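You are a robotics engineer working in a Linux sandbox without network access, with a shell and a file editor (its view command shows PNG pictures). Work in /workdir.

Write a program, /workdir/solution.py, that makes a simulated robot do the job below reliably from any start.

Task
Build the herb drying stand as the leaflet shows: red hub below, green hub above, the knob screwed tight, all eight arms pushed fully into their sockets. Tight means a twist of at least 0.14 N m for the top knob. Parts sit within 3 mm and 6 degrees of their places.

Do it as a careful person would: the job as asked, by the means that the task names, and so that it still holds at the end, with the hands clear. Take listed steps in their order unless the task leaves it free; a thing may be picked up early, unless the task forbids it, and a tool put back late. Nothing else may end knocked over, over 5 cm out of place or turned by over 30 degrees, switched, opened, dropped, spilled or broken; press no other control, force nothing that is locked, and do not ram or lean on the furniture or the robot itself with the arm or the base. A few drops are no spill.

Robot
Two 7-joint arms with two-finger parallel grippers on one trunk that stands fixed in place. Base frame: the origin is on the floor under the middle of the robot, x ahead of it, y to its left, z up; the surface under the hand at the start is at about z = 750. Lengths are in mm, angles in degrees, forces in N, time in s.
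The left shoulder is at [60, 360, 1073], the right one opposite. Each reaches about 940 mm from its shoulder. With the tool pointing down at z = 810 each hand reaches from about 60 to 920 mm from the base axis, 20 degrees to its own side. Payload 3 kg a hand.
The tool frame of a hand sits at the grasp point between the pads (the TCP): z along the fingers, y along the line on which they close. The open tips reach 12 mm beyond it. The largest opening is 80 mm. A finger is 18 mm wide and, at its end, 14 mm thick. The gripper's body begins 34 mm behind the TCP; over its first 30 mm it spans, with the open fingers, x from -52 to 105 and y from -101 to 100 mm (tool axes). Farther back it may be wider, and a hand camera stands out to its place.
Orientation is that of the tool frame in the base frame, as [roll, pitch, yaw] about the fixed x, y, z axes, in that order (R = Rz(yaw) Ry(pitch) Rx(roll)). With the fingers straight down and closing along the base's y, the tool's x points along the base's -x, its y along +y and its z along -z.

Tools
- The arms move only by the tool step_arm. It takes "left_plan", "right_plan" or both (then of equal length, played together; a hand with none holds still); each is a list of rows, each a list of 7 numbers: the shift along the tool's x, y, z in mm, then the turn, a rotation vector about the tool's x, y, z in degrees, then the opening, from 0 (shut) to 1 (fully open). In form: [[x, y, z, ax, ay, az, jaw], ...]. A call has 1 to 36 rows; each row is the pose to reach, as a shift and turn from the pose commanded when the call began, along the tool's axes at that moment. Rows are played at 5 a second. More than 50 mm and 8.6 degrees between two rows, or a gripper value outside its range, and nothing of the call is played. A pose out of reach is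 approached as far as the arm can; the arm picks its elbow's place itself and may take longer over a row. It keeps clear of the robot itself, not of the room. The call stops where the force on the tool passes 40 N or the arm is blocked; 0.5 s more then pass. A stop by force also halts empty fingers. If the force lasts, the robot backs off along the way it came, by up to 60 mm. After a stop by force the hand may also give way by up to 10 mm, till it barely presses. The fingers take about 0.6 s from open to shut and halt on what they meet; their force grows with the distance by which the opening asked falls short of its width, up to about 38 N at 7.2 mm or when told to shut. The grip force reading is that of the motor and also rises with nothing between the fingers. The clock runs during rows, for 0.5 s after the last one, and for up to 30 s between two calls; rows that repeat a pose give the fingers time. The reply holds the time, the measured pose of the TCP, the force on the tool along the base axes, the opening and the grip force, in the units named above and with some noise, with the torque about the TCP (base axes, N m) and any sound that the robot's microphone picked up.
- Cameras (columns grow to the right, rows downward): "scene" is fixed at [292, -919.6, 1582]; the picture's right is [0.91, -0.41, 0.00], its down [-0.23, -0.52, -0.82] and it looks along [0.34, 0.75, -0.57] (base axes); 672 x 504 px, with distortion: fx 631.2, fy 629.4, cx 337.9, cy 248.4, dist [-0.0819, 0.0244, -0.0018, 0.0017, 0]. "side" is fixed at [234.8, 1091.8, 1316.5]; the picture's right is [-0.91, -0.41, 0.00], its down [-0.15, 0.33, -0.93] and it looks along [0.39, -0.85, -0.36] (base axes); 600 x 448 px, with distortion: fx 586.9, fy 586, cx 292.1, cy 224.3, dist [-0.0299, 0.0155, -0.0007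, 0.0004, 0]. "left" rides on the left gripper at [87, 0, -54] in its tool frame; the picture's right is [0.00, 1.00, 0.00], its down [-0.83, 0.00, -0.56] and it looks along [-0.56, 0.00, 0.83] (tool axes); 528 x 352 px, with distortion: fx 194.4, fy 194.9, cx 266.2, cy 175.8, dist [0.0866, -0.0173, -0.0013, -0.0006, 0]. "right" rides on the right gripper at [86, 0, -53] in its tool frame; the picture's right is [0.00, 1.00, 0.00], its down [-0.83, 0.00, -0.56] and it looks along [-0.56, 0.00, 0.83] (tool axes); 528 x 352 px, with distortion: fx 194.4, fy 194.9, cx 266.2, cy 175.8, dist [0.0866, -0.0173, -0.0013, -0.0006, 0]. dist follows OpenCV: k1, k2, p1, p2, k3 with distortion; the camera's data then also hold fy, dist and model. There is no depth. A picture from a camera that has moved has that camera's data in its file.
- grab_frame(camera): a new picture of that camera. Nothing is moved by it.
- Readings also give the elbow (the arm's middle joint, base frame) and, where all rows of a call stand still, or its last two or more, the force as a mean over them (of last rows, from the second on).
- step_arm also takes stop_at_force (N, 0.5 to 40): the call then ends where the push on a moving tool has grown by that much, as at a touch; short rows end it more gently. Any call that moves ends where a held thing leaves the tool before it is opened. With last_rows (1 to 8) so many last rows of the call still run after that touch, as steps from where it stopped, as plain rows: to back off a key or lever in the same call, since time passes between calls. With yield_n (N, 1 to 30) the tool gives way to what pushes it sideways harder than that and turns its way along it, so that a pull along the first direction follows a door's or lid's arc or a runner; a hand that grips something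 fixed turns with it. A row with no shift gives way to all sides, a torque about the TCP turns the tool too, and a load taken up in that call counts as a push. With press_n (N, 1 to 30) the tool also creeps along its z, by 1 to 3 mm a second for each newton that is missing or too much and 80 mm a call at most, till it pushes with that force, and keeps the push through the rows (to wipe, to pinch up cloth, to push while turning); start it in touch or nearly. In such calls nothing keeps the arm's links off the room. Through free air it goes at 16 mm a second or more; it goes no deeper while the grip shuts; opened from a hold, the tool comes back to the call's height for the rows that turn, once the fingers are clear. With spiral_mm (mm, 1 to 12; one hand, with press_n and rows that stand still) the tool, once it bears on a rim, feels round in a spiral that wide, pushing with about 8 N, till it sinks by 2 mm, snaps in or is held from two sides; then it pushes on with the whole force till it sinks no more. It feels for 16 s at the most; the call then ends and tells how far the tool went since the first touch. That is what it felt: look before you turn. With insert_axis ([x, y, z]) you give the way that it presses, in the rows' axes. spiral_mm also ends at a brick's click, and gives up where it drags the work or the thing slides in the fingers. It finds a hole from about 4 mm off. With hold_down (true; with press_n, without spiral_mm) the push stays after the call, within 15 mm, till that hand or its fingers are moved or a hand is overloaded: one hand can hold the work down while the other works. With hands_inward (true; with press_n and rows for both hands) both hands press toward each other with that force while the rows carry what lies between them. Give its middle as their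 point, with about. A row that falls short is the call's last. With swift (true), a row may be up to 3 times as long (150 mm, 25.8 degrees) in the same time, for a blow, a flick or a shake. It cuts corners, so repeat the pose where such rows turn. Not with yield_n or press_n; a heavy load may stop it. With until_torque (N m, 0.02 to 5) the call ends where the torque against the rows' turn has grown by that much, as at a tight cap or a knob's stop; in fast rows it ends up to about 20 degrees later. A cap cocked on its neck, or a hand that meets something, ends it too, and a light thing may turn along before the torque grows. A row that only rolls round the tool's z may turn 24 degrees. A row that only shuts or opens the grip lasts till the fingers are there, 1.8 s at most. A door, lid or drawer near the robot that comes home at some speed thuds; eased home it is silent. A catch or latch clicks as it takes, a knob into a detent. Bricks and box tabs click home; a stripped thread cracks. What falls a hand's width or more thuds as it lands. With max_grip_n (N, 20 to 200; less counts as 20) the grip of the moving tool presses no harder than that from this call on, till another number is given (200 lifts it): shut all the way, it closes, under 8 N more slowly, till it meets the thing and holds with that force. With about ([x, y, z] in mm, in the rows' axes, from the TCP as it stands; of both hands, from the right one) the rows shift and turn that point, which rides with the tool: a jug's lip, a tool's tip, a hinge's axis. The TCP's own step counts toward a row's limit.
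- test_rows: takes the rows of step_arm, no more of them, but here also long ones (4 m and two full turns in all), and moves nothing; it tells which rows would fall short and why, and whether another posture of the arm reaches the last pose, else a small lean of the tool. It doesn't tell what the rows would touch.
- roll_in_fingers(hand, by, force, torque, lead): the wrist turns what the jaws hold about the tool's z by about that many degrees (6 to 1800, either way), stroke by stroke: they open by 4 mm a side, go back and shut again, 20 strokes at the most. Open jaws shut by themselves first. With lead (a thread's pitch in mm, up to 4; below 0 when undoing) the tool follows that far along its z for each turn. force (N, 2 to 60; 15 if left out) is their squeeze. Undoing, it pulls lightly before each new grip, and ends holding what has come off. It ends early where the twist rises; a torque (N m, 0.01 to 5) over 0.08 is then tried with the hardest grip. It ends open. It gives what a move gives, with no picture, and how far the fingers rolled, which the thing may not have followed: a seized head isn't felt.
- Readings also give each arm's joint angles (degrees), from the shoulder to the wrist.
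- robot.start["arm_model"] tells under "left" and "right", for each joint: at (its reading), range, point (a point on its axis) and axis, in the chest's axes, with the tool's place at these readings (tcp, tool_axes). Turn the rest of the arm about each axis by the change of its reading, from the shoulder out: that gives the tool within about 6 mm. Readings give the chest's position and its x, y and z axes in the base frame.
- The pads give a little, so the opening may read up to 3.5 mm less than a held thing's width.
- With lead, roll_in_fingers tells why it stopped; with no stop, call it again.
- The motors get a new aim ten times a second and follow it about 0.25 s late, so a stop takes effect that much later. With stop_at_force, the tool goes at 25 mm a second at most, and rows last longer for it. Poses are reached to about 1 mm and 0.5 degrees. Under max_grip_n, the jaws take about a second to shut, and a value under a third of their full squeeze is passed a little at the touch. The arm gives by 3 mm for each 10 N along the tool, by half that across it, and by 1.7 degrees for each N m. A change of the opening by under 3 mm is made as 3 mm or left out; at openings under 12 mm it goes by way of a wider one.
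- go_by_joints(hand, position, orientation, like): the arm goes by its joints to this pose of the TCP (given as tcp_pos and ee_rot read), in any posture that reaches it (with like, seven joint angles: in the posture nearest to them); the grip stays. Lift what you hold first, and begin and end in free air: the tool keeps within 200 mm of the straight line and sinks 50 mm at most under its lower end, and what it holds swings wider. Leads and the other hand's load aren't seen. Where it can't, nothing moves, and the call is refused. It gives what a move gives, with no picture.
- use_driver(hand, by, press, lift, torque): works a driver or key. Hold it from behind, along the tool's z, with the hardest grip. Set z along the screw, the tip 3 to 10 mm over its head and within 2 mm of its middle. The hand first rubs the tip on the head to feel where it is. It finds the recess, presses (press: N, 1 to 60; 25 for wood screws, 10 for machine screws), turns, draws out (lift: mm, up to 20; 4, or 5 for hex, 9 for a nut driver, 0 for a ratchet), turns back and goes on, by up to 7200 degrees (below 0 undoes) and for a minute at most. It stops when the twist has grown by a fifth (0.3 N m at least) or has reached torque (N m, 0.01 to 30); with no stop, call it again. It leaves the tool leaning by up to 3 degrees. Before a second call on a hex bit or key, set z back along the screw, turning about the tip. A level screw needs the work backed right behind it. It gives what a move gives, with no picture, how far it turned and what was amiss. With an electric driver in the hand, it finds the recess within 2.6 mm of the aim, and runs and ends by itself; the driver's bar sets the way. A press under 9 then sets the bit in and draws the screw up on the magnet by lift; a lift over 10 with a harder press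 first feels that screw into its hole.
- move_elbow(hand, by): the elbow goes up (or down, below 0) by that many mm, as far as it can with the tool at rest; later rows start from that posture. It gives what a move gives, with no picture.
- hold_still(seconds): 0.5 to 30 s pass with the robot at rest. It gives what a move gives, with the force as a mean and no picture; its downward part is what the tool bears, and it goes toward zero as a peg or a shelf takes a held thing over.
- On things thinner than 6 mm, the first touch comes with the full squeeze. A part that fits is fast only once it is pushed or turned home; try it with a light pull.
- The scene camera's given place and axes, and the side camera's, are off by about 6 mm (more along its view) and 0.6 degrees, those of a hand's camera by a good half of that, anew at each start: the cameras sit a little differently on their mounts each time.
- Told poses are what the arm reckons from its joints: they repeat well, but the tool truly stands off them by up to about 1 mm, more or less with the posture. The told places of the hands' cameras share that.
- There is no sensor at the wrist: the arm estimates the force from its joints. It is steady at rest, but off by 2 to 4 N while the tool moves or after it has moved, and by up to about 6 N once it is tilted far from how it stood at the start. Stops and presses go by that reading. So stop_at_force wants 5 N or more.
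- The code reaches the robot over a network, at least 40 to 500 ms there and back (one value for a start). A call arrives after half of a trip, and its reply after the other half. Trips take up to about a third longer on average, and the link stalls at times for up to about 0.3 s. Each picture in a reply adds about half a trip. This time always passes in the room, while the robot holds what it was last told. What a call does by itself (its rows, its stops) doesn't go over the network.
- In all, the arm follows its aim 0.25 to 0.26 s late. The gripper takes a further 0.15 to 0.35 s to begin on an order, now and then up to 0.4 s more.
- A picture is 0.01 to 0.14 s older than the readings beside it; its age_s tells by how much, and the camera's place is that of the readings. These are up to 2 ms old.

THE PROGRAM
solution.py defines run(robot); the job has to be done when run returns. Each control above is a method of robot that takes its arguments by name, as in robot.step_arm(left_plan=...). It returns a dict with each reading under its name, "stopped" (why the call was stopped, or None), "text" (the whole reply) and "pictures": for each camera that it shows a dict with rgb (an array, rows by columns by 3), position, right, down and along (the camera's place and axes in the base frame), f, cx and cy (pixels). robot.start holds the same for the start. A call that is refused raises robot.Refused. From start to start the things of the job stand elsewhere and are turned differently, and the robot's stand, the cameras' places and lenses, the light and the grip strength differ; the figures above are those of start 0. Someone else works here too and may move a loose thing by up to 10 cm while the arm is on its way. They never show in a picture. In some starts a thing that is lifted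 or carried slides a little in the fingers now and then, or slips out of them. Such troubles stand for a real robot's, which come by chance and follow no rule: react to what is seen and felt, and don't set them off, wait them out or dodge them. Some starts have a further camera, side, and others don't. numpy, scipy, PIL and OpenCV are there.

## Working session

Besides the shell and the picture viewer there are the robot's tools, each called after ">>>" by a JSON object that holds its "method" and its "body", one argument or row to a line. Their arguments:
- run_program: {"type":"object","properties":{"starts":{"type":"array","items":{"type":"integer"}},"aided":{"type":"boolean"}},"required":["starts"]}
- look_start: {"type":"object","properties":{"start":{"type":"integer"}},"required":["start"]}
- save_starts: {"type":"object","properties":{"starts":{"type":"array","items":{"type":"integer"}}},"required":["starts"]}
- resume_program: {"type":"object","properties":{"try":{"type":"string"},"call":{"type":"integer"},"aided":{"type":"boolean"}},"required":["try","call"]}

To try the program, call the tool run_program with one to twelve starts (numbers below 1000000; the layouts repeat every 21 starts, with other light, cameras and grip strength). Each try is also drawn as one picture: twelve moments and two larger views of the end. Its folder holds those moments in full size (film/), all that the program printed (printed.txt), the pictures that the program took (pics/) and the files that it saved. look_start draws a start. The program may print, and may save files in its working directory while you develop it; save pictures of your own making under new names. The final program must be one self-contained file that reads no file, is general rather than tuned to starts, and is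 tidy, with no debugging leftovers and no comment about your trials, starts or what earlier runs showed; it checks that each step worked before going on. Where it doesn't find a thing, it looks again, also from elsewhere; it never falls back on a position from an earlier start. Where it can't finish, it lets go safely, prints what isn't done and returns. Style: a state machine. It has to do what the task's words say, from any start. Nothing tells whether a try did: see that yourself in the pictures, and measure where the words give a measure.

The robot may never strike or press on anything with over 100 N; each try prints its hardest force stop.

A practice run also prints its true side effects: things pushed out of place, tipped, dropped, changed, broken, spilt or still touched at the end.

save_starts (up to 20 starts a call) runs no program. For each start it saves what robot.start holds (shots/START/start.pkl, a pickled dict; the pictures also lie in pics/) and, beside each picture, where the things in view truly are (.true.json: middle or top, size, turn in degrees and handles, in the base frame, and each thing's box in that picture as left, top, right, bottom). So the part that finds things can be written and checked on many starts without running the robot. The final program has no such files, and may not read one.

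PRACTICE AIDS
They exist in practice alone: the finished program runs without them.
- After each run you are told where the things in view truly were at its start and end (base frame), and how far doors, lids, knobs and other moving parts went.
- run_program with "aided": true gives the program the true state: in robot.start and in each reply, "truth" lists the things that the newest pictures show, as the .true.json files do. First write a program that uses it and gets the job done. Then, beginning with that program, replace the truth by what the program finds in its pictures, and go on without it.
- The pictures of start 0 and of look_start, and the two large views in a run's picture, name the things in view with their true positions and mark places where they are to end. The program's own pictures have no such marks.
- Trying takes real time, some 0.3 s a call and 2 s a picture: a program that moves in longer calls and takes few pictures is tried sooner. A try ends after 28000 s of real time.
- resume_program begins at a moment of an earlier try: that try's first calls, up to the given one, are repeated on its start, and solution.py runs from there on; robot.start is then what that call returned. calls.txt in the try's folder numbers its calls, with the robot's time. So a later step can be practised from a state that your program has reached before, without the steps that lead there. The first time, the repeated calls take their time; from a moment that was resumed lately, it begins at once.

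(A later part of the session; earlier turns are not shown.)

```bash
cd /workdir && cat src/k_skills.py
```

```text
# ----------------------------------------------------------------------------
# Handling the parts
# ----------------------------------------------------------------------------

FOOT_SHIFT, FOOT_TURN = 40.0, 23.0
SLIDE_SPREAD = (2.0, 0.7, 2.0, 1.5, 3.0, 1.5)   # how a held thing may sit otherwise than it was taken
FOOT_SPREAD = (1.5, 1.5, 0.5, 0.3, 0.3, 2.0)
LEAN_SPREAD = (1.0, 1.0, 0.6, 0.8, 0.8, 2.0)    # the post has play in the foot
KNOB_TORQUE, KNOB_LEAD = 0.22, 1.2


def in_joint(body):
    """A part that sits in its joint, free to be measured; an arm droops a little."""
    tilt = 2.5 if body.kind == "arm" else 0.7
    return Free([body], (0.5, 0.5, 2.0, tilt, tilt, 2.0), body.T @ shift(z=10))


class Handler(Bench):
    def __init__(self, robot):
        super().__init__(robot)
        self.grasp = None         # the grasp that was last chosen
        self.way_out = None       # the side of a hand that is in a tight place, and its pose outside when it holds a thing
        self.failed_grasps = []
        self.foot_home = None     # where the foot was first seen
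        self.unseated = None      # the name and the body of a part that sits in its joint, but not home

    def move(self, side, T, pace, what, **options):
        """Takes a hand straight to T, and expects it to meet nothing."""
        stopped = self.rig.go({side: T}, pace, **options)
        if stopped or np.linalg.norm(between(T, self.rig.tools[side])[:3]) > 4:
            raise Trouble(f"the {side} hand was held up {what}: {stopped or 'out of reach'}")

    # Taking and leaving

    def take(self, body, plan, view):
        """Shuts a hand on a thing, after a second look at it from where the hand sets out."""
        rig, side = self.rig, plan.side
        body.T = plan.T
        self.park(OTHER[side])
        rig.grip({side: plan.grasp.opening})
        self.travel(side, body.T @ plan.grasp.T @ shift(z=-APPROACH))
        free = Free([body], (2, 2, 2, 1.5, 1.5, 3))
        measure([view, rig.look(side)], free, self.things)
        if free.match([1]) < POOR:
            raise Trouble(f"the {body.kind} is no longer where it was")
        tool = body.T @ plan.grasp.T
        self.way_out, self.grasp = (side, None), plan.grasp
        self.failed_grasps.append(tool)
        self.move(side, tool @ shift(z=-14), 20, f"before the {body.kind}", stop_at_force=TOUCH_FORCE)
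        self.move(side, tool, 7, f"at the {body.kind}", stop_at_force=TOUCH_FORCE)
        rig.grip({side: 0})
        if abs(rig.widths[side] - plan.grasp.width) > 3.5:
            raise Trouble(f"the fingers shut to {rig.widths[side]:.0f} mm on the {body.kind}")
        self.failed_grasps.pop()
        body.T, body.hand = inverse(plan.grasp.T), side

    def still_held(self):
        return self.rig.widths[self.held.hand] > self.grasp.width - 6

    def expect_held(self):
        if not self.still_held():
            raise Trouble(f"the {self.held.kind} has slipped out of the fingers")

    def check_hold(self):
        """Looks how the thing sits in the fingers; gives that view."""
        self.expect_held()
        body = self.held
        view = self.rig.look(body.hand)
        if measure([view], Free([body], SLIDE_SPREAD, HERE), self.things) < FAIR:
            if measure([view], Free([body], 3 * np.array(SLIDE_SPREAD), HERE), self.things, 30) < FAIR:
                raise Trouble(f"the {body.kind} is not clearly seen in the fingers")
        return view

    def pick_up(self, body, plan, view, lift=LIFT * Z):
        self.take(body, plan, view)
        self.move(plan.side, pose(lift) @ self.rig.tools[plan.side], 15, f"lifting the {body.kind}", stop_at_force=2 * TOUCH_FORCE)
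        self.way_out = None
        self.check_hold()

    def open_hand(self, side):
        if body := self.held:
            body.T, body.hand = body.placed(self.rig.tools), None
        self.way_out = side, None
        self.rig.grip({side: self.grasp.opening})

    def let_go(self):
        """Opens the fingers and draws the hand back."""
        side, kind = self.held.hand, self.held.kind
        self.open_hand(side)
        self.move(side, self.rig.tools[side] @ shift(z=-APPROACH), 15, f"leaving the {kind}")
        self.way_out = None

    def back_out(self):
        """Frees a hand from a tight place: with the thing if that comes along easily, else without it."""
        rig = self.rig
        if self.held and not self.still_held():
            self.things.remove(self.held)
        if self.way_out:
            side, outside = self.way_out
            if not self.held or outside is None or rig.go({side: outside}, 5, stop_at_force=TOUCH_FORCE):
                self.open_hand(side)
                rig.go({side: rig.tools[side] @ shift(z=-APPROACH)}, 10, stop_at_force=2 * TOUCH_FORCE)
            self.way_out = None

    def choose_goal(self, goals):
        """The best of the goals for the held thing as it sits in the fingers now, or None."""
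        body = self.held
        grasp = self.grasp._replace(T=inverse(body.T))
        reach = Reach(self.space(body.hand, body, visits=[]), -2.0, ample_gap(goals))
        return best_goal(reach, grasp, goals, self.rig.joints[body.hand])[1]

    # Places on the board

    def free_places(self, body):
        """Level poses on the mat with room around them, those near to the thing and to the robot first."""
        x, y = self.board.half - 45
        places = apply(self.board.T, [(u, v, 0) for u in np.arange(-x, x, 20) for v in np.arange(-y, y, 20)])
        others = cKDTree(np.vstack([apply(b.T, CLOUDS[b.kind]) for b in self.bodies(body) if b.hand is None])[:, :2])
        room = others.query(places[:, :2])[0]
        here = apply(body.placed(self.rig.tools), MIDDLE[body.kind] * Z)
        cost = np.linalg.norm(places - here, axis=1) / 3 + places[:, 0] - 3 * np.minimum(room, 90)
        chosen = []
        for k in np.argsort(cost):
            if room[k] > 45 and all(np.linalg.norm(places[k] - place) > 55 for place in chosen):
                chosen.append(places[k])
        return [pose(place, self.board.T[:3, :3]) for place in chosen[:8]]

    def board_goals(self, body):
        """Goals for laying a thing down on the mat."""
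        tree = cKDTree(np.vstack([apply(b.T, CLOUDS[b.kind]) for b in self.bodies(body) if b.hand is None]))
        long = body.kind in ON_RESTS
        way = ways_to_lie(body.kind)[-1 if long else 0][0]
        goals = []
        for (rank, place), yaw in product(enumerate(self.free_places(body)), range(0, 360, 30)):
            T = place @ turn(Z, yaw) @ way
            points = apply(T, CLOUDS[body.kind][::4])
            if tree.query(points)[0].min() > 12 and self.board.inside(points).min() > 5:
                rolled = [T @ turn(Z, roll) for roll in (range(0, 360, 20) if long else [0])]
                goals += [Goal(shift(z=z) @ T, shift(z=LIFT) @ T, rank / 4 + z / 3) for T in rolled for z in range(1, 14, 3)]
        return goals

    def set_down(self):
        body, side = self.held, self.held.hand
        goal = self.choose_goal(self.board_goals(body))
        if goal is None:
            raise Trouble(f"no place to lay the {body.kind} down")
        self.park(OTHER[side])
        self.travel(side, goal.before @ inverse(body.T))
        self.expect_held()
        self.way_out = side, self.rig.tools[side]
        self.rig.go({side: goal.T @ inverse(body.T)}, 10, stop_at_force=TOUCH_FORCE)
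        self.let_go()

    # The foot

    def foot_goals(self, foot):
        """Poses a little nearer to the robot, turned so that one hand or the other can serve the far sockets."""
        home, here = self.foot_home, foot.T[:3, 3]
        wanted = FOOT_TURN if home[1] > 20 else np.interp(home[1], (-150, -50), (-14, -19))
        axes = (turn(Z, np.clip(wrap(wanted - heading(foot.T[:3, 0]), 90), -FOOT_TURN, FOOT_TURN)) @ foot.T)[:3, :3]
        others = cKDTree(np.vstack([apply(b.T, CLOUDS[b.kind]) for b in self.bodies(foot)])[:, :2])
        places = [home - share * FOOT_SHIFT * turn(Z, bearing)[:3, 0]
                  for share, bearing in product((1, 0.75, 0.5, 0.25), (0, 20, -20, 40, -40))]
        goals = []
        for place in [here] + [p for p in places if others.query(np.linspace(here, p, 8)[1:, :2])[0].min() > 65]:
            far = min(np.linalg.norm((place - link.shoulder)[:2]) for link in self.rig.links.values())
            cost = (place[0] - home[0] + FOOT_SHIFT + max(far - 770, 0)) / 4
            goals.append(Goal(pose((*place[:2], here[2]), axes), foot.T, max(cost, 0)))
        return goals

    def slide_foot(self):
        foot, view = self.locate("foot")
        plan = make_plan(self, foot, self.foot_goals(foot), lift=0 * Z, avoid=self.failed_grasps)
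        if plan is None:
            raise Trouble("the foot is out of reach")
        step = inverse(plan.T) @ plan.goal.T
        self.take(foot, plan, view)
        self.move(plan.side, foot.placed(self.rig.tools) @ step @ plan.grasp.T, 5, "sliding the foot", swing=3)
        self.let_go()
        if measure([self.rig.look(plan.side)], resting(foot, self.board, 2), self.things) < FAIR:
            raise Trouble("the foot is not where it was left")
        self.stand["foot"] = foot

    # Joining a part to the stand

    def host_free(self, name):
        """A part of the stand, free to be measured; the post and all that is on it lean together."""
        host, upper = self.stand[name], list(self.stand.values())[1:]
        if name == "foot":
            return Free([host], FOOT_SPREAD, host.T, upper)
        return Free([host], LEAN_SPREAD, self.stand["post"].T @ shift(z=11), [b for b in upper if b is not host])

    def admit(self, name, body):
        """Counts a part to the stand. A hub's first socket is the one farthest from the robot."""
        if name in HUBS:
            body.T = max((body.T @ turn(Z, 90 * k) for k in range(4)), key=lambda T: (T @ socket(name, 0))[0, 3])
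        self.stand[name] = body

    def height_over_seat(self, name, body):
        joint = JOINTS[name]
        return (inverse(self.stand[joint.host].T @ joint.seat) @ body.placed(self.rig.tools))[2, 3]

    def is_home(self, name, body):
        return self.height_over_seat(name, body) < JOINTS[name].floor + 2.2

    def side_view(self, name, across):
        """The points about a joint that tell how it stands, and a wish to see them from the side, square to across."""
        joint = JOINTS[name]
        seat = self.stand[joint.host].T @ joint.seat
        low, high = (-20, ARM_LENGTH + 15) if kind_of(name) == "arm" else (joint.entry - 45, joint.entry + 35)
        points = apply(seat, [(x, y, z) for z in np.linspace(low, high, 6) for x, y in ((8, 0), (-4, 7), (-4, -7))])
        rise = 30 if name == "post" else 8

        def wish(way, axes):
            return 4 * (way @ across) ** 2 + ((90 - angle(way, seat[:3, 2]) - rise) / 30) ** 2
        return points, wish

    def leans(self, name, free):
        """Steps by which a host may have leaned away from a push along its joint, or to either side."""
        joint = JOINTS[name]
        way = frame(self.stand["foot"].T[:3, 3], Z, 1e-3 * X - (self.stand[joint.host].T @ joint.seat)[:3, 2])
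        edge = way @ shift(x=25)
        tilts = product((0, 0.8, -0.8), (0.7, 1.4, 2.1, 2.8, 0, -0.7, -1.4))
        return [between(free.pivot, edge @ turn((*tilt, 0)) @ inverse(edge) @ free.pivot) for tilt in tilts]

    def see_joint(self, name, views):
        """Measures the host and the held part together; gives the Free of each, and their covariance if both are seen."""
        free = host, part = self.host_free(JOINTS[name].host), Free([self.held], SLIDE_SPREAD, HERE)
        hints = self.leans(name, host)
        fit(views, free, self.things, (8, 6, 4, 3, 2))
        if host.in_view and host.match() < GOOD - 0.03:
            measure(views, host, self.things, 6, GOOD - 0.03, hints)
        if part.in_view and part.match() < GOOD - 0.05:
            measure(views, part, self.things, 12, GOOD - 0.05)
        variances = fit(views, free, self.things, (3, 2))[:12, :12]
        return host, part, None if any(f.in_view and f.match() < POOR for f in free) else variances

    def gauge(self, name, views):
        """Measures a joint before it is made; gives the way across it that is least sure, and the doubt in mm."""
        joint, tools = JOINTS[name], self.rig.tools
        host, part, variances = self.see_joint(name, views)
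        if variances is None:
            raise Trouble(f"the {joint.host} and the {self.held.kind} are not clearly seen together")
        mouth = self.stand[joint.host].T @ joint.seat @ shift(z=joint.entry)
        lever = mouth[:3, :2].T @ np.hstack([-host.lever(mouth[:3, 3], tools), part.lever(mouth[:3, 3], tools)])
        doubts, ways = np.linalg.eigh(lever @ variances @ lever.T)
        return mouth[:3, :2] @ ways[:, 1], np.sqrt(doubts[1])

    def seen_height(self, name):
        """How far over its place the held part stands by both cameras; what is believed stays as it is."""
        *free, variances = self.see_joint(name, [self.rig.look(side) for side in SIDES])
        height = np.inf if variances is None else self.height_over_seat(name, self.held)
        for f in free:
            f.place(np.zeros(6))
        return height

    def tool_at(self, name, roll, height):
        """The tool's pose that holds the part at a height over its place, rolled about the joint's axis."""
        joint = JOINTS[name]
        aside = joint.aim * np.interp(joint.entry - height, (2, 6, 10), (1, 0.4, 0.15))
        return self.stand[joint.host].T @ joint.seat @ shift(x=aside, z=height) @ roll @ inverse(self.held.T)

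    def slide(self, name, roll, height):
        """Takes the held part along its joint to a height, or until it meets with force; tells if it did."""
        start = self.height_over_seat(name, self.held)
        heights = [*np.linspace(start, height, 2 + int(abs(height - start) / 2))[1:], height]
        path = [self.tool_at(name, roll, h) for h in heights]
        stopped = self.rig.play({self.held.hand: path}, stop_at_force=TOUCH_FORCE)
        self.expect_held()
        return stopped

    def push_home(self, name, roll, release):
        """Pushes the held part into its joint, a little way at first; tells if it is seen to get there."""
        joint = JOINTS[name]

        def short_of(height):
            self.slide(name, roll, height)
            return self.seen_height(name) - max(height, joint.floor)

        begun = joint.entry - (20 if joint.host == "post" else 6)
        if begun > release and short_of(begun) > 2.8:
            return False
        short = short_of(release)
        for _ in range(2):
            if joint.aim and 0.6 < short < 5:   # the post has leaned away before the push
                release -= min(short + 1, 3)
                short = short_of(release)
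        return short < (1.6 if release <= joint.floor else 3)

    def join(self, name, goal):
        """Brings the held part before its joint, lines it up by both cameras, and puts it in."""
        rig, body, joint = self.rig, self.held, JOINTS[name]
        side, helper, host = body.hand, OTHER[body.hand], self.stand[joint.host]
        step = inverse(host.T @ joint.seat) @ goal.T
        roll, release = pose(axes=step[:3, :3]), step[2, 3]
        self.park(helper)
        self.travel(side, goal.before @ inverse(body.T))
        self.gauge(name, [self.check_hold()])
        self.way_out = side, rig.tools[side]
        hover = self.tool_at(name, roll, joint.entry + HOVER + 3)
        self.move(side, hover, 10, f"before the {joint.host}", stop_at_force=TOUCH_FORCE)
        views = [rig.look(side)]
        unsure, doubt = self.gauge(name, views)[0], np.inf
        visits = [self.tool_at(name, roll, release) @ shift(z=-back) for back in (0, APPROACH)]
        while len(views) < 3 and doubt > 0.22:
            view = self.watch(helper, *self.side_view(name, unsure), (105, 260), (host, body), visits)
            if view is None:
                break
            views.append(view)
            unsure, doubt = self.gauge(name, views)

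        for attempt in range(3):
            self.slide(name, roll, joint.entry + HOVER - 2)
            self.gauge(name, (views[1:-1] if attempt == 0 else []) + [rig.look(helper), rig.look(side)])
            if self.push_home(name, roll, release):
                break
            if self.slide(name, roll, joint.entry + HOVER + 3):
                raise Trouble(f"the {name} sticks in the {joint.host}")
        else:
            raise Trouble(f"the {name} does not go in")
        self.let_go()
        self.confirm(name, body, joint.seat @ roll, [rig.look(s) for s in SIDES])

    def confirm(self, name, body, seat, views):
        """Checks that a part that was let go sits in its place, and counts it to the stand."""
        joint = JOINTS[name]
        host = self.stand[joint.host]
        free = self.host_free(joint.host)
        measure(views, free, self.bodies(body), 6, GOOD - 0.03, self.leans(name, free))
        body.T = host.T @ seat @ shift(z=joint.floor)
        if measure(views, in_joint(body), self.things) < FAIR or not self.is_home(name, body):
            raise Trouble(f"the {name} is not seen in its place")
        self.admit(name, body)

    # The knob

    def screw_knob(self):
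        """Rolls the knob until the twist has risen and the knob is seen down on the green hub."""
        rig, knob, green = self.rig, self.stand["knob"], self.stand["green"]
        grasp = grasps("knob")[0]
        options, reaches = [], {side: Reach(self.space(side, knob, visits=[])) for side in SIDES}
        for side, yaw in product(SIDES, range(0, 360, 20)):
            T = frame(apply(knob.T @ grasp.T, 0 * Z), -Z, turn(Z, yaw)[:3, 0])
            cost, joints = reaches[side](T, FULL_OPENING)
            if joints is not None and reaches[side](T @ shift(z=-APPROACH), FULL_OPENING)[1] is not None:
                options.append((cost + abs(joints[6] - (JOINT_LOW[6] + JOINT_HIGH[6]) / 2) / 60, side, T))
        if not options:
            raise Trouble("the knob cannot be reached from above")
        _, side, T = min(options, key=first)
        self.park(OTHER[side])
        rig.grip({side: grasp.opening})
        self.travel(side, T @ shift(z=-APPROACH))
        self.way_out, self.grasp = (side, None), grasp
        upright, firm = T[:3, :3], 0
        for _ in range(12):
            self.see_top(rig.look(side))
            height = self.height_over_seat("knob", knob)
            if firm == 2:
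                break
            self.move(side, pose(apply(knob.T @ grasp.T, 0 * Z), upright), 15, "at the knob", stop_at_force=TOUCH_FORCE)
            turns = float(np.clip(360 * (height + 1) / KNOB_LEAD, 240, 720))
            stopped = rig.read(rig.robot.roll_in_fingers(hand=side, by=turns, torque=KNOB_TORQUE, lead=KNOB_LEAD))
            firm = firm + 1 if "torque" in str(stopped) else 0
        if firm < 2 or height > 3.5:
            raise Trouble("the knob does not come tight")
        self.move(side, shift(z=APPROACH) @ rig.tools[side], 15, "leaving the knob")
        self.way_out = None

    def see_top(self, view):
        """Measures the green hub, and with it the whole stand, and the knob's height on it."""
        green, knob = self.stand["green"], self.stand["knob"]
        free = Free([green], (2, 2, 0.5, 0.7, 0.7, 4), green.T, [b for b in self.stand.values() if b is not green])
        if measure([view], free, self.things) < GOOD:
            free.spread = np.array([3, 3, 0.5, 0.7, 0.7, 30])
            if measure([view], free, self.things, 30) < FAIR:
                raise Trouble("the green hub is not clearly seen under the knob")
        knob.T = green.T @ shift(z=(inverse(green.T) @ knob.T)[2, 3])
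        if measure([view], Free([knob], (0.4, 0.4, 3, 0.5, 0.5, 0.1)), self.things, 8) < POOR:
            raise Trouble("the knob is not clearly seen on the post")

    # Looking the stand over

    def find_stand(self, views):
        """Measures the stand as a whole, also where it has been shifted or turned."""
        parts = list(self.stand.values())
        free = Free(parts, (3, 3, 0.5, 0.4, 0.4, 4), parts[0].T)
        options = [(measure(views, free, self.things, 3, GOOD), free.step)]
        if options[0][0] < GOOD - 0.1:
            seen = recognise(views[-1], self.board, "foot", self.bodies(*parts), 1)
            free.spread = np.array([100, 100, 0.5, 0.4, 0.4, 200])
            for body, yaw in product([b for _, b in seen], range(-180, 180, 10)):
                free.place(np.r_[apply(inverse(free.pivot), body.T[:3, 3])[:2], 0, 0, 0, yaw])
                options.append((measure(views[-1:], free, self.things, 1) - abs(yaw) / 3000, free.step))
        match, step = max(options, key=first)
        free.place(step)
        if len(parts) > 1:
            measure(views, Free(parts[1:], LEAN_SPREAD, parts[1].T @ shift(z=11)), self.things, 1)
        return max(match, measure(views, resting(parts[0], self.board, 1), self.things, 1)) > POOR

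    def seen_in_joint(self, name, views):
        """The match and the body of a part that sits in its joint, at the height at which it fits the views best."""
        joint, kind, known = JOINTS[name], kind_of(name), self.stand.get(name)
        seat = known.T @ shift(z=-self.height_over_seat(name, known)) if known else self.stand[joint.host].T @ joint.seat
        options = []
        for height in np.arange(0, joint.entry, 5):
            body = Body(kind, seat @ shift(z=height))
            others = [b for b in self.bodies(known) if b in self.stand.values() or b.hand or vacant(b, [body])]
            options.append((measure(views, in_joint(body), others, 3) - 0.04 * (height > joint.floor), body))
            if options[0][0] > GOOD and kind != "arm":
                break
        return max(options, key=first)

    def review(self):
        """Looks at the stand from three sides, and corrects what is believed of the parts that can come off it."""
        views, parts = [], list(self.stand.values())
        for _ in range(3):
            points = np.vstack([apply(body.T, CLOUDS[body.kind][::20]) for body in parts])
            views.append(self.watch_alone(points, unlike(views, points.mean(0)), distance=(190, 300), skip=parts))
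            found = self.find_stand(views)
        if not found:
            raise Trouble("the stand is not to be found")
        self.unseated = None
        for name, known in reversed(list(self.stand.items())[1:]):
            if known.kind == "arm" or name == list(self.stand)[-1]:
                match, body = self.seen_in_joint(name, views)
                if match < 0.25 or (match > GOOD - 0.1 and not self.is_home(name, body)):
                    self.things.remove(self.stand.pop(name))
        name = self.next_part
        if name and not self.held:
            match, body = self.seen_in_joint(name, views)
            aloft = [b for b in self.loose(body.kind) if b.middle[2] > self.board.top + 45]
            self.things = self.bodies(*aloft)
            if match > GOOD - 0.15:
                self.things = self.bodies(*self.loose(name)) + [body]
                if self.is_home(name, body):
                    self.admit(name, body)
                else:
                    self.unseated = name, body
```

```bash
cd /workdir && cat dev/spy.py dev/off.py dev/ed.py dev/build.py dev/show.py; cat dev/t11.py dev/t16.py dev/t13.py
```

```text
import pickle,time,os
np.set_printoptions(precision=2,suppress=True,linewidth=220)
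class Spy:
    views=[]; t0=time.time(); job=None; calls=0; n=0; f=open('log.txt','w')
def log(*a): print(f'[{time.time()-Spy.t0:4.0f}|{Spy.job.rig.reply["time_s"]:6.1f}|c{Spy.calls}|v{len(Spy.views)-1}]',*a,file=Spy.f,flush=True)
def wrap_(cls,name,after):
    f=getattr(cls,name)
    def g(self,*a,**k):
        r=f(self,*a,**k); after(self,r,*a,**k); return r
    setattr(cls,name,g)
def snap(job): return [(b.kind,b.T.copy(),b.hand,next((n for n,x in job.stand.items() if x is b),None)) for b in job.things]
def keep(self,v,side):
    Spy.views.append([cv2.imencode('.png',v.rgb.astype(np.uint8))[1],v.side,v.tools,dict(self.widths),v.lens,v.dist,snap(Spy.job)]); v.index=len(Spy.views)-1
wrap_(Rig,'look',keep)
def idx(views): return [getattr(v,'index',-1) for v in views]
def stamp(views):
    for v in views:
        if hasattr(v,'index'): Spy.views[v.index][6]=snap(Spy.job)
_measure=measure; _fit=fit
def measure(views,free,*a,**k):
    Spy.n+=1; r=_measure(views,free,*a,**k); Spy.n-=1
    if free.bodies[0] in Spy.job.things: log('  measure',free.bodies[0].kind,idx(views),f'{r:.2f}',free.tally[:,0].astype(int),free.step); stamp(views)
    return r
def fit(views,free,*a,**k):
    r=_fit(views,free,*a,**k)
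    if not Spy.n and len(free)==2 and a[-1]==(3,2): log('  fit',idx(views),*[f'{f.bodies[0].kind} {[round(float(f.match([i])),2) for i in range(len(views))]} {f.tally[:,0].astype(int)} {f.step}' for f in free]); stamp(views)
    return r
_plan=make_plan
def make_plan(bench,body,*a,**k):
    p=_plan(bench,body,*a,**k)
    if p is None: log('  plan',body.kind,body.middle,'NONE')
    else:
        G=p.grasp.T; log('  plan',body.kind,body.middle,f'{p.side} c{p.cost:.1f} w{p.grasp.width} lean{angle(-G[:3,2],Z):.0f} z{G[2,3]:.0f} tilt{angle(-(p.T@G)[:3,2],Z):.0f}/{angle(-(p.goal.T@G)[:3,2],Z):.0f} gc{p.goal.cost:.1f}')
    return p
_vant=vantages
def vantages(rig,space,side,points,*a):
    t=time.time(); r=_vant(rig,space,side,points,*a)
    if r:
        e=(r[0][0]@rig.mounts[side])[:3,3]-points.mean(0); log(f'  vantage {side} n{len(r)} far{np.linalg.norm(e):.0f} rise{90-angle(e,Z):.0f} head{heading(e):.0f} lean{angle(-r[0][0][:3,2],Z):.0f} {time.time()-t:.1f}s')
    return r
wrap_(Handler,'seen_in_joint',lambda s,r,name,*a:log('  in joint',name,round(r[0],2),round(s.height_over_seat(name,r[1]),1)))
wrap_(Bench,'locate',lambda s,r,*a:log('  located',r[0].kind,r[0].middle,r[0].T[:3,2]))
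wrap_(Handler,'gauge',lambda s,r,*a:log('  gauge doubt',round(r[1],3)))
wrap_(Handler,'seen_height',lambda s,r,name:log('  height',round(r,1),'told',round(s.height_over_seat(name,s.held),1),'F',s.rig.forces[s.held.hand]))
wrap_(Bench,'calibrate',lambda s,r,side,*a:log('mount',side,between(s.rig.told_mounts[side],s.rig.mounts[side])))
wrap_(Bench,'take_stock',lambda s,r,*a:log('stock',[(t.kind,*t.middle.round().astype(int).tolist()) for t in s.things if t.kind!='rest']))
wrap_(Handler,'take',lambda s,r,*a:log('  took',s.rig.widths[s.held.hand],s.rig.reply[s.held.hand+'_grip_force']))
def state_(name):
    f=getattr(Job,name)
    def g(self):
        log('==',name,self.next_part); Spy.states.append((Spy.calls,name,keepjob(self))); return f(self)
    setattr(Job,name,g)
def keepjob(j):
    d={k:v for k,v in j.__dict__.items() if k not in ('rig','board','things','stand','held','grasp','far_views','unseated','survey')}
    return pickle.dumps(dict(plain=d,things=snap(j),board=(j.board.T,j.board.half),mounts=dict(j.rig.mounts),told=j.rig.told_mounts,openings=dict(j.rig.openings),grasp=j.grasp and tuple(j.grasp),tools=j.rig.tools,joints=j.rig.joints,widths=j.rig.widths))
Spy.states=[]
for n in ('survey','learn_cameras','place_foot','gather','fetch','put_in','tighten','inspect','recover','draw_out','lay_down','give_up'):
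    if hasattr(Job,n): state_(n)
import builtins
def print(*a,**k):
    if 'file' not in k: log('PRINT',*a)
    builtins.print(*a,**k)
class Count:
    def __init__(s,robot): s._r=robot; s.start=robot.start; s.Refused=robot.Refused
    def __getattr__(s,n):
        f=getattr(s._r,n)
        def g(**k):
            if Spy.job and Spy.job.rig.reply['time_s']>STOP_TIME: raise Halt
            Spy.calls+=1; r=f(**k)
            if n!='grab_frame':
                if r['stopped']: log('  STOP',n,r['stopped'],[np.array(r[x+'_force']) for x in SIDES])
                ex=[l for l in r['text'].split('\n') if l and not l.startswith(('left_','right_','time_s','chest','stopped')) and 'joints allow' not in l]
                if ex: log('  TEXT',n,ex)
            return r
        return g
RESUME=[('025_start13',257)]
STOP_TROUBLES=5; STOP_TIME=3500
class Halt(Exception): pass
_recover=Job.recover
def recover_(self):
    Spy.troubles=getattr(Spy,'troubles',0)+1
    if Spy.troubles>=STOP_TROUBLES: 
        Spy.states.append((Spy.calls,'recover',keepjob(self)))
        for s in SIDES: self.rig.look(s)
        raise Halt
    return _recover(self)
Job.recover=recover_
def run(robot):
    robot=Count(robot); resumed=robot.start['time_s']>1
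    if resumed:
        opts=[]
        for run_,call in RESUME:
            c,name,j=[s for s in pickle.load(open(f'/workdir/runs/{run_}/spy.pkl','rb'))['states'] if s[0]==call][0]; j=pickle.loads(j)
            opts.append((sum(np.linalg.norm(j['tools'][s][:3,3]-robot.start[s+'_tcp_pos']) for s in SIDES),c,name,j))
        _,c,name,j=min(opts,key=first)
        robot.start=dict(robot.start); robot.start['pictures']={s:robot._r.grab_frame(camera=s)['pictures'][s] for s in SIDES}; Spy.calls=c+2
    job=Spy.job=Job(robot)
    if resumed:
        job.__dict__.update(j['plain']); job.board=Board(*j['board']); job.rig.mounts.update(j['mounts']); job.rig.told_mounts=j['told']; job.rig.openings=j['openings']; job.grasp=j['grasp'] and Grasp(*j['grasp'])
        for kind,T,hand,n in j['things']:
            b=Body(kind,T,hand); job.things.append(b)
            if n: job.stand[n]=b
        job.survey=lambda:name
        for h in HUBS:
            if h in job.stand and not any('arm' in n for n in job.stand): job.admit(h,job.stand[h])
    try: job.run()
    except (Trouble,Halt): pass
    except Exception:
        import traceback; log(traceback.format_exc()); print('CRASH',traceback.format_exc()[-600:])
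    finally: pickle.dump(dict(views=Spy.views,mounts=job.rig.mounts,told=job.rig.told_mounts,states=Spy.states),open('spy.pkl','wb'))
from show import *
class FakeRobot:
    class Refused(Exception): pass
    def __init__(s,i): s.start=pickle.load(open(f'/workdir/shots/{i%21}/start.pkl','rb'))
def restore(run,k=-1,view=None):
    """Job as at the k-th state of a run; tools from a view."""
    d=load(run); i=int(run.split('start')[1].split('_')[0]); job=Job(FakeRobot(i))
    c,name,j=d['states'][k]; j=pickle.loads(j)
    job.__dict__.update(j['plain']); job.board=Board(*j['board']); job.rig.mounts.update(j['mounts']); job.rig.told_mounts=j['told']; job.rig.openings=j['openings']; job.grasp=j['grasp'] and Grasp(*j['grasp'])
    for kind,T,hand,n in j['things']:
        b=Body(kind,T,hand); job.things.append(b)
        if n: job.stand[n]=b
    if 'tools' in j: job.rig.tools,job.rig.joints,job.rig.widths=j['tools'],j['joints'],j['widths']
    elif view is not None:
        job.rig.tools=dict(d['views'][view][2]); job.rig.widths=dict(d['views'][view][3])
        for s in SIDES: job.rig.joints[s]=job.rig.links[s].easiest(job.rig.tools[s])[1]
    return job,d
def sub(f,a,b):
    f='/workdir/'+f; s=open(f).read(); assert s.count(a)==1,(f,a,s.count(a)); open(f,'w').write(s.replace(a,b))
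def between_(f,a,b,new):
    """replace from the start of a up to the start of b (or the end)"""
    f='/workdir/'+f; s=open(f).read(); assert s.count(a)==1,(f,a,s.count(a)); i=s.index(a); j=len(s) if b is None else s.index(b,i+1); open(f,'w').write(s[:i]+new+s[j:])
import sys,glob
parts=sorted(glob.glob('/workdir/src/[a-z]_*.py'))
def lib(upto='z'):
    return ''.join(open(p).read() for p in parts if p.split('/')[-1][0]<=upto)
if __name__=='__main__':
    open('/workdir/solution.py','w').write(lib(sys.argv[1])+''.join('\n\n'+open(f).read() for f in sys.argv[2:]))
import sys,pickle
sys.path.insert(0,'/workdir/dev')
from build import lib
exec(lib('z')); from mont import mont
np.set_printoptions(precision=2,suppress=True,linewidth=200)
def load(run):
    d=pickle.load(open(f'/workdir/runs/{run}/spy.pkl','rb')); return d
def V(d,i):
    png,side,tools,widths,lens,dist,things=d['views'][i]
    v=View(dict(rgb=cv2.imdecode(png,1),f=lens[0,0],fy=lens[1,1],cx=lens[0,2],cy=lens[1,2],dist=dist),side,tools,widths,d['mounts'])
    return v,[Body(k,T.copy(),h) for k,T,h,n in things]
def draw(view,bodies,sc=2,marks=True):
    im=cv2.resize(view.rgb.astype(np.uint8),None,fx=sc,fy=sc,interpolation=cv2.INTER_CUBIC)
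    for b in bodies if marks else ():
        if b.kind=='rest': continue
        e=Edges(view,view.eye,b,bodies)
        for p,o,h in zip(e.pixels,e.outline,e.hole): cv2.circle(im,tuple(np.round((p+.5)*sc-.5).astype(int)),1,(255,255,0) if o else (255,0,255) if h else (0,255,255),-1)
    return im
if __name__=='__main__':
    d=load(sys.argv[1]); ids=[int(a) for a in sys.argv[2:]]
    cols=1 if len(ids)==1 else 2 if len(ids)<=6 else 3
    mont([draw(*V(d,i)) for i in ids],'/tmp/a.png',cols,{1:1,2:.75,3:.55}[cols],labels=ids)
from off import *
def why(space,T,opening):
    boxes = hand_boxes(round(opening))
    centres, halves = boxes[:, :3], boxes[:, 12:] + 3.0 * (np.arange(len(boxes)) >= 6)[:, None]
    bg=space.board.gap(apply(T, (centres[:, None] + CORNERS * halves[:, None]).reshape(-1, 3))).reshape(-1,8).min(1)
    pts=apply(inverse(T),space.points); beyond=np.abs(pts[:,None]-centres)-halves
    d=(np.linalg.norm(np.maximum(beyond, 0), axis=2) + np.minimum(beyond.max(2), 0))
    i,b=np.unravel_index(d.argmin(),d.shape)
    s,q=space.link.easiest(T)
    return f'board{bg.min():.1f}(box{bg.argmin()}) thing{d.min():.1f}(box{b} at {space.points[i].round()}) strain{s:.1f} arm{space.arm_gap(q) if q is not None else None}'
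def state(run,name,nth=0):
    d=load(run); k=[i for i,s in enumerate(d['states']) if s[1]==name][nth]; return restore(run,k)[0]
if __name__=='__main__':
  for run in ('029_start12','029_start13','029_start5'):
    job=state(run,'put_in',-1 if run[-2:]!='11' else -1); body=job.held; name=job.next_part; joint=JOINTS[name]
    goals=seat_goals(joint,job.stand[joint.host].T); sp=job.space(body.hand,body,visits=[])
    for G,tag in ((job.grasp.T,'plan'),(inverse(body.T),'real')):
      g=min(goals,key=lambda g:(g.T@G)[2,2])
      print(run,name,tag,between(job.grasp.T,G),'cam',apply(G,[87,0,-54]))
      for T in (g.before@G,g.T@G,g.T@G@shift(z=-45)): print('    ',why(sp,T,job.grasp.opening))
    bg=job.board_goals(body); R=Reach(sp); G=inverse(body.T)
    print('  board goals',len(bg),len(job.free_places(body)))
    best=sorted(bg,key=lambda g:-sp.hand_gap(g.T@G,job.grasp.opening))[:2]
    for g in best: print('    ',why(sp,g.T@G,job.grasp.opening))
  for run in ('029_start4','029_start6','029_start8'):
    job=state(run,'recover',0); body=job.held; sp=job.space(body.hand,body,visits=[])
    bg=job.board_goals(body)
    for G,tag in ((job.grasp.T,'plan'),(inverse(body.T),'real')):
      best=sorted(bg,key=lambda g:-sp.hand_gap(g.T@G,job.grasp.opening))[:1]
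      for g in best: print(run,tag,len(bg),why(sp,g.T@G,job.grasp.opening))
from t11 import *
import time
job=state('029_start1','recover',0); body=job.loose('green')[0]
t=time.time(); p=make_plan(job,body,job.board_goals(body)); print(p.cost,p.goal.T[:3,3],p.goal.cost,time.time()-t)
from off import *
import re,sys
def cases(run):
    name=None
    for l in open(f'/workdir/runs/{run}/log.txt'):
        m=re.search(r'== put_in (.*)',l)
        if m: name=m.group(1).strip()
        m=re.search(r'  fit (\[[\d, ]*\])',l)
        if m: yield name,eval(m.group(1)),l
def setup(job,d,ids):
    views=[V(d,i)[0] for i in ids]; things=d['views'][ids[-1]][6]
    job.things=[]; job.stand={}
    for kind,T,hand,n in things:
        b=Body(kind,T.copy(),hand); job.things.append(b)
        if n: job.stand[n]=b
    order=['foot']+list(JOINTS); job.stand=dict(sorted(job.stand.items(),key=lambda kv:order.index(kv[0])))
    job.rig.tools=views[-1].tools
    return views
if __name__=='__main__':
  for run,lo,hi in (('029_start11',158,169),('029_start13',128,154)):
    job,d=restore(run)
    for name,ids,l in cases(run):
        if not lo<=ids[-1]<=hi: continue
        out=[]
        for r in (0,0.15,0.3):
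            for h in HUBS: SHAPES[h].roughness=r
            views=setup(job,d,ids)
            if not job.held: continue
            host,part,var=job.see_joint(name,views)
            out.append(f'{[round(float(host.match([i])),2) for i in range(len(views))]} {part.match():.2f} h{job.height_over_seat(name,job.held):.1f}')
        print(run[4:],name,ids,host.tally[:,0].astype(int),' | '.join(out),flush=True)
```

```bash
cd /workdir && for s in 15 19 22 25 26 27 28 29 31 32 33 34; do echo "== $s"; awk '/== gather/{g=1} /== fetch/{g=0} g&&/plan/' runs/030_start$s/log.txt | cut -c1-130; done; grep -h "plan \(red\|green\|spacer\|knob\)" runs/030_start*/log.txt | awk '{for(i=1;i<=NF;i++) if($i ~ /^c[0-9]+\.[0-9]$/) print substr($i,2)}' | sort -n | tr '\n' ' '
```

```text
== 15
[ 426| 156.6|c51|v15]   plan red [ 838.66 -250.7   771.39] right c4.7 w42.8 lean8 z17 tilt8/8 gc1.7
[ 426| 156.6|c51|v15]   plan green [ 912.72 -420.57  763.35] NONE
[ 446| 164.5|c54|v16]   plan green [ 910.61 -418.4   765.43] NONE
[ 487| 179.9|c60|v19]   plan red [ 838.66 -250.7   771.39] right c4.7 w42.8 lean8 z17 tilt8/7 gc1.7
[ 487| 179.9|c60|v19]   plan green [ 910.61 -418.4   765.43] NONE
[ 505| 187.5|c62|v20]   plan green [ 910.37 -417.65  765.36] NONE
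[ 540| 202.2|c68|v23]   plan red [ 838.66 -250.7   771.39] right c4.7 w42.8 lean8 z17 tilt8/7 gc1.7
[ 540| 202.2|c68|v23]   plan green [ 910.37 -417.65  765.36] NONE
[ 554| 209.1|c70|v24]   plan green [ 910.88 -417.98  765.64] right c5.6 w42.8 lean30 z16 tilt23/30 gc0.3
== 19
[ 419| 151.8|c46|v15]   plan red [845.61 -92.05 772.06] right c5.7 w42.8 lean22 z17 tilt22/23 gc1.7
[ 419| 151.8|c46|v15]   plan green [ 907.02 -270.41  767.45] NONE
[ 458| 164.4|c51|v16]   plan green [ 906.11 -268.45  768.06] right c4.5 w17.6 lean35 z16 tilt19/35 gc1.6
== 22
[ 467| 175.4|c51|v15]   plan green [ 901.49 -291.33  767.72] NONE
[ 502| 182.9|c54|v16]   plan green [ 901.65 -290.01  768.53] right c6.4 w17.6 lean46 z16 tilt30/46 gc3.3
[ 534| 218.1|c68|v18]   plan knob [ 825.54 -144.63  776.32] right c0.4 w27.9 lean15 z18 tilt15/15 gc0.2
== 25
[ 479| 155.2|c49|v15]   plan red [ 901.36 -202.36  768.21] NONE
[ 516| 162.2|c52|v16]   plan red [ 899.31 -200.27  769.74] right c6.5 w17.6 lean46 z16 tilt25/46 gc3.3
[ 542| 196.4|c66|v18]   plan green [ 882.6  -347.15  771.62] right c1.8 w42.8 lean15 z17 tilt15/15 gc0.0
== 26
[ 431| 160.2|c50|v15]   plan red [ 838.48 -301.82  771.05] right c4.6 w42.8 lean0 z17 tilt0/1 gc1.7
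[ 431| 160.2|c50|v15]   plan green [ 910.01 -445.05  765.68] NONE
[ 458| 168.3|c53|v16]   plan green [ 906.84 -440.53  767.73] right c6.5 w17.6 lean28 z16 tilt12/28 gc3.3
== 27
[ 463| 159.6|c46|v15]   plan red [ 903.66 -122.22  767.97] NONE
[ 485| 171.2|c51|v16]   plan red [ 903.38 -121.93  767.93] right c4.4 w17.6 lean45 z16 tilt26/45 gc1.3
[ 509| 198.2|c65|v18]   plan green [ 853.67 -308.31  772.26] right c0.6 w42.8 lean8 z17 tilt7/8 gc0.0
== 28
[ 464| 155.9|c45|v15]   plan green [ 837.01 -299.88  771.55] right c0.9 w42.8 lean8 z17 tilt8/8 gc0.0
[ 466| 155.9|c45|v15]   plan knob [908.73  84.43 767.43] left c9.6 w27.9 lean39 z24 tilt39/40 gc0.2
== 29
[ 462| 155.8|c46|v15]   plan red [858.19 -90.82 771.8 ] right c6.0 w42.8 lean22 z17 tilt23/23 gc1.7
[ 463| 155.8|c46|v15]   plan green [ 902.36 -227.92  767.73] NONE
[ 492| 168.0|c51|v16]   plan green [ 901.35 -226.54  768.66] right c3.7 w17.6 lean45 z16 tilt26/45 gc1.3
== 31
[ 477| 164.3|c50|v16]   plan red [ 843.69 -175.92  771.69] right c5.0 w42.8 lean15 z17 tilt15/16 gc1.7
[ 478| 164.3|c50|v16]   plan green [ 889.42 -351.49  771.5 ] right c2.2 w42.8 lean23 z17 tilt23/23 gc0.0
== 32
[ 440| 148.7|c48|v15]   plan red [ 904.59 -273.66  767.97] NONE
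[ 476| 155.8|c51|v16]   plan red [ 903.31 -273.13  769.3 ] right c3.4 w17.6 lean35 z16 tilt16/35 gc1.3
[ 502| 188.5|c65|v18]   plan green [ 848.03 -458.52  771.88] right c0.6 w42.8 lean8 z17 tilt7/9 gc0.0
== 33
[ 426| 156.9|c51|v15]   plan red [ 880.83 -185.8   772.09] right c6.8 w42.8 lean22 z17 tilt23/23 gc1.7
[ 428| 156.9|c51|v15]   plan green [ 857.11 -394.53  771.72] right c1.2 w42.8 lean7 z17 tilt8/8 gc0.0
== 34
0.3 0.4 0.4 0.4 0.4 0.4 0.5 0.5 0.5 0.5 0.5 0.5 0.5 0.5 0.5 0.5 0.6 0.6 0.7 0.7 0.8 0.9 0.9 1.0 1.2 1.4 1.8 1.8 1.8 1.8 1.9 1.9 1.9 1.9 1.9 1.9 1.9 1.9 1.9 2.2 3.4 3.7 4.0 4.1 4.1 4.1 4.1 4.1 4.2 4.2 4.2 4.4 4.5 4.6 4.7 4.7 4.7 5.0 5.0 5.1 5.6 5.7 6.0 6.4 6.5 6.5 6.6 6.8 9.6 
```

```bash
cd /workdir && grep -n "==\|plan\|PRINT\|located\|STOP" runs/030_start15/log.txt | cut -c1-170 | head -70
```

```text
1:[   0|   0.0|c0|v-1] == survey post
6:[ 165|  19.1|c9|v2] == learn_cameras post
13:[ 276|  77.7|c21|v7] == learn_cameras post
20:[ 388| 123.7|c36|v12] == place_foot post
23:[ 408| 141.9|c41|v13]   located foot [ 789.12 -100.34  769.65] [ 0.   -0.01  1.  ]
24:[ 411| 141.9|c41|v13]   plan foot [ 789.12 -100.34  769.65] right c0.1 w41.7 lean7 z32 tilt7/7 gc0.0
28:[ 422| 156.6|c51|v15] == gather post
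29:[ 426| 156.6|c51|v15]   plan red [ 838.66 -250.7   771.39] right c4.7 w42.8 lean8 z17 tilt8/8 gc1.7
30:[ 426| 156.6|c51|v15]   plan green [ 912.72 -420.57  763.35] NONE
33:[ 442| 164.5|c54|v16]   located green [ 910.61 -418.4   765.43] [0.13 0.06 0.99]
34:[ 446| 164.5|c54|v16]   plan green [ 910.61 -418.4   765.43] NONE
35:[ 446| 164.5|c54|v16] PRINT gather: the green lies where no hand can take it
36:[ 446| 164.5|c54|v16] == recover post
47:[ 485| 179.9|c60|v19] == gather post
48:[ 487| 179.9|c60|v19]   plan red [ 838.66 -250.7   771.39] right c4.7 w42.8 lean8 z17 tilt8/7 gc1.7
49:[ 487| 179.9|c60|v19]   plan green [ 910.61 -418.4   765.43] NONE
52:[ 502| 187.5|c62|v20]   located green [ 910.37 -417.65  765.36] [0.12 0.05 0.99]
53:[ 505| 187.5|c62|v20]   plan green [ 910.37 -417.65  765.36] NONE
54:[ 505| 187.5|c62|v20] PRINT gather: the green lies where no hand can take it
55:[ 505| 187.5|c62|v20] == recover post
66:[ 538| 202.2|c68|v23] == gather post
67:[ 540| 202.2|c68|v23]   plan red [ 838.66 -250.7   771.39] right c4.7 w42.8 lean8 z17 tilt8/7 gc1.7
68:[ 540| 202.2|c68|v23]   plan green [ 910.37 -417.65  765.36] NONE
71:[ 547| 209.1|c70|v24]   located green [ 910.88 -417.98  765.64] [0.13 0.05 0.99]
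72:[ 554| 209.1|c70|v24]   plan green [ 910.88 -417.98  765.64] right c5.6 w42.8 lean30 z16 tilt23/30 gc0.3
76:[ 574| 232.3|c83|v26] == fetch post
79:[ 592| 242.4|c87|v27]   located post [850.15 151.71 782.12] [-0. -1. -0.]
80:[ 593| 242.4|c87|v27]   plan post [850.15 151.71 782.12] left c2.9 w21.6 lean85 z88 tilt17/85 gc0.0
84:[ 606| 261.5|c96|v29] == put_in post
108:[ 696| 306.1|c130|v45] PRINT put_in: the post does not go in
109:[ 696| 306.1|c130|v45] == recover post
110:[ 697| 307.9|c131|v45] == lay_down post
111:[ 712| 324.3|c140|v45] == recover post
122:[ 763| 346.7|c149|v48] == fetch post
125:[ 784| 361.9|c155|v49]   located post [734.21  22.59 774.39] [-1.   -0.01 -0.01]
126:[ 788| 361.9|c155|v49]   plan post [734.21  22.59 774.39] right c2.0 w21.6 lean85 z88 tilt6/85 gc0.0
130:[ 800| 379.8|c166|v51] == put_in post
150:[ 857| 412.2|c191|v63] PRINT post: in place
151:[ 857| 412.2|c191|v63] == fetch red
154:[ 867| 425.5|c197|v64]   located red [ 837.99 -249.77  772.43] [ 0.   -0.01  1.  ]
155:[ 868| 425.5|c197|v64]   plan red [ 837.99 -249.77  772.43] right c4.1 w42.8 lean8 z17 tilt7/8 gc1.7
159:[ 876| 438.4|c206|v66] == put_in red
176:[ 920| 463.8|c228|v77] PRINT red: in place
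177:[ 920| 463.8|c228|v77] == fetch spacer
180:[ 938| 481.0|c235|v78]   located spacer [ 647.84 -136.68  774.56] [ 0. -0.  1.]
181:[ 958| 481.0|c235|v78]   plan spacer [ 647.84 -136.68  774.56] right c1.9 w29.4 lean45 z20 tilt45/45 gc0.8
185:[ 974| 503.5|c245|v80] == put_in spacer
207:[1050| 539.8|c270|v92] PRINT spacer: in place
208:[1050| 539.8|c270|v92] == fetch green
211:[1060| 553.4|c276|v93]   located green [ 637.82 -479.69  772.4 ] [-0.   -0.01  1.  ]
212:[1061| 553.4|c276|v93]   plan green [ 637.82 -479.69  772.4 ] right c0.4 w42.8 lean0 z17 tilt0/1 gc0.0
215:[1067| 561.4|c283|v94]   STOP step_arm stopped in row 4 (right hand): the held thing left the tool; the commanded pose is now the measured one [array([ 2.2,  0.3, -1.
216:[1067| 563.4|c283|v94] PRINT fetch: the right hand was held up lifting the green: stopped in row 4 (right hand): the held thing left the tool; the commanded pose is n
```

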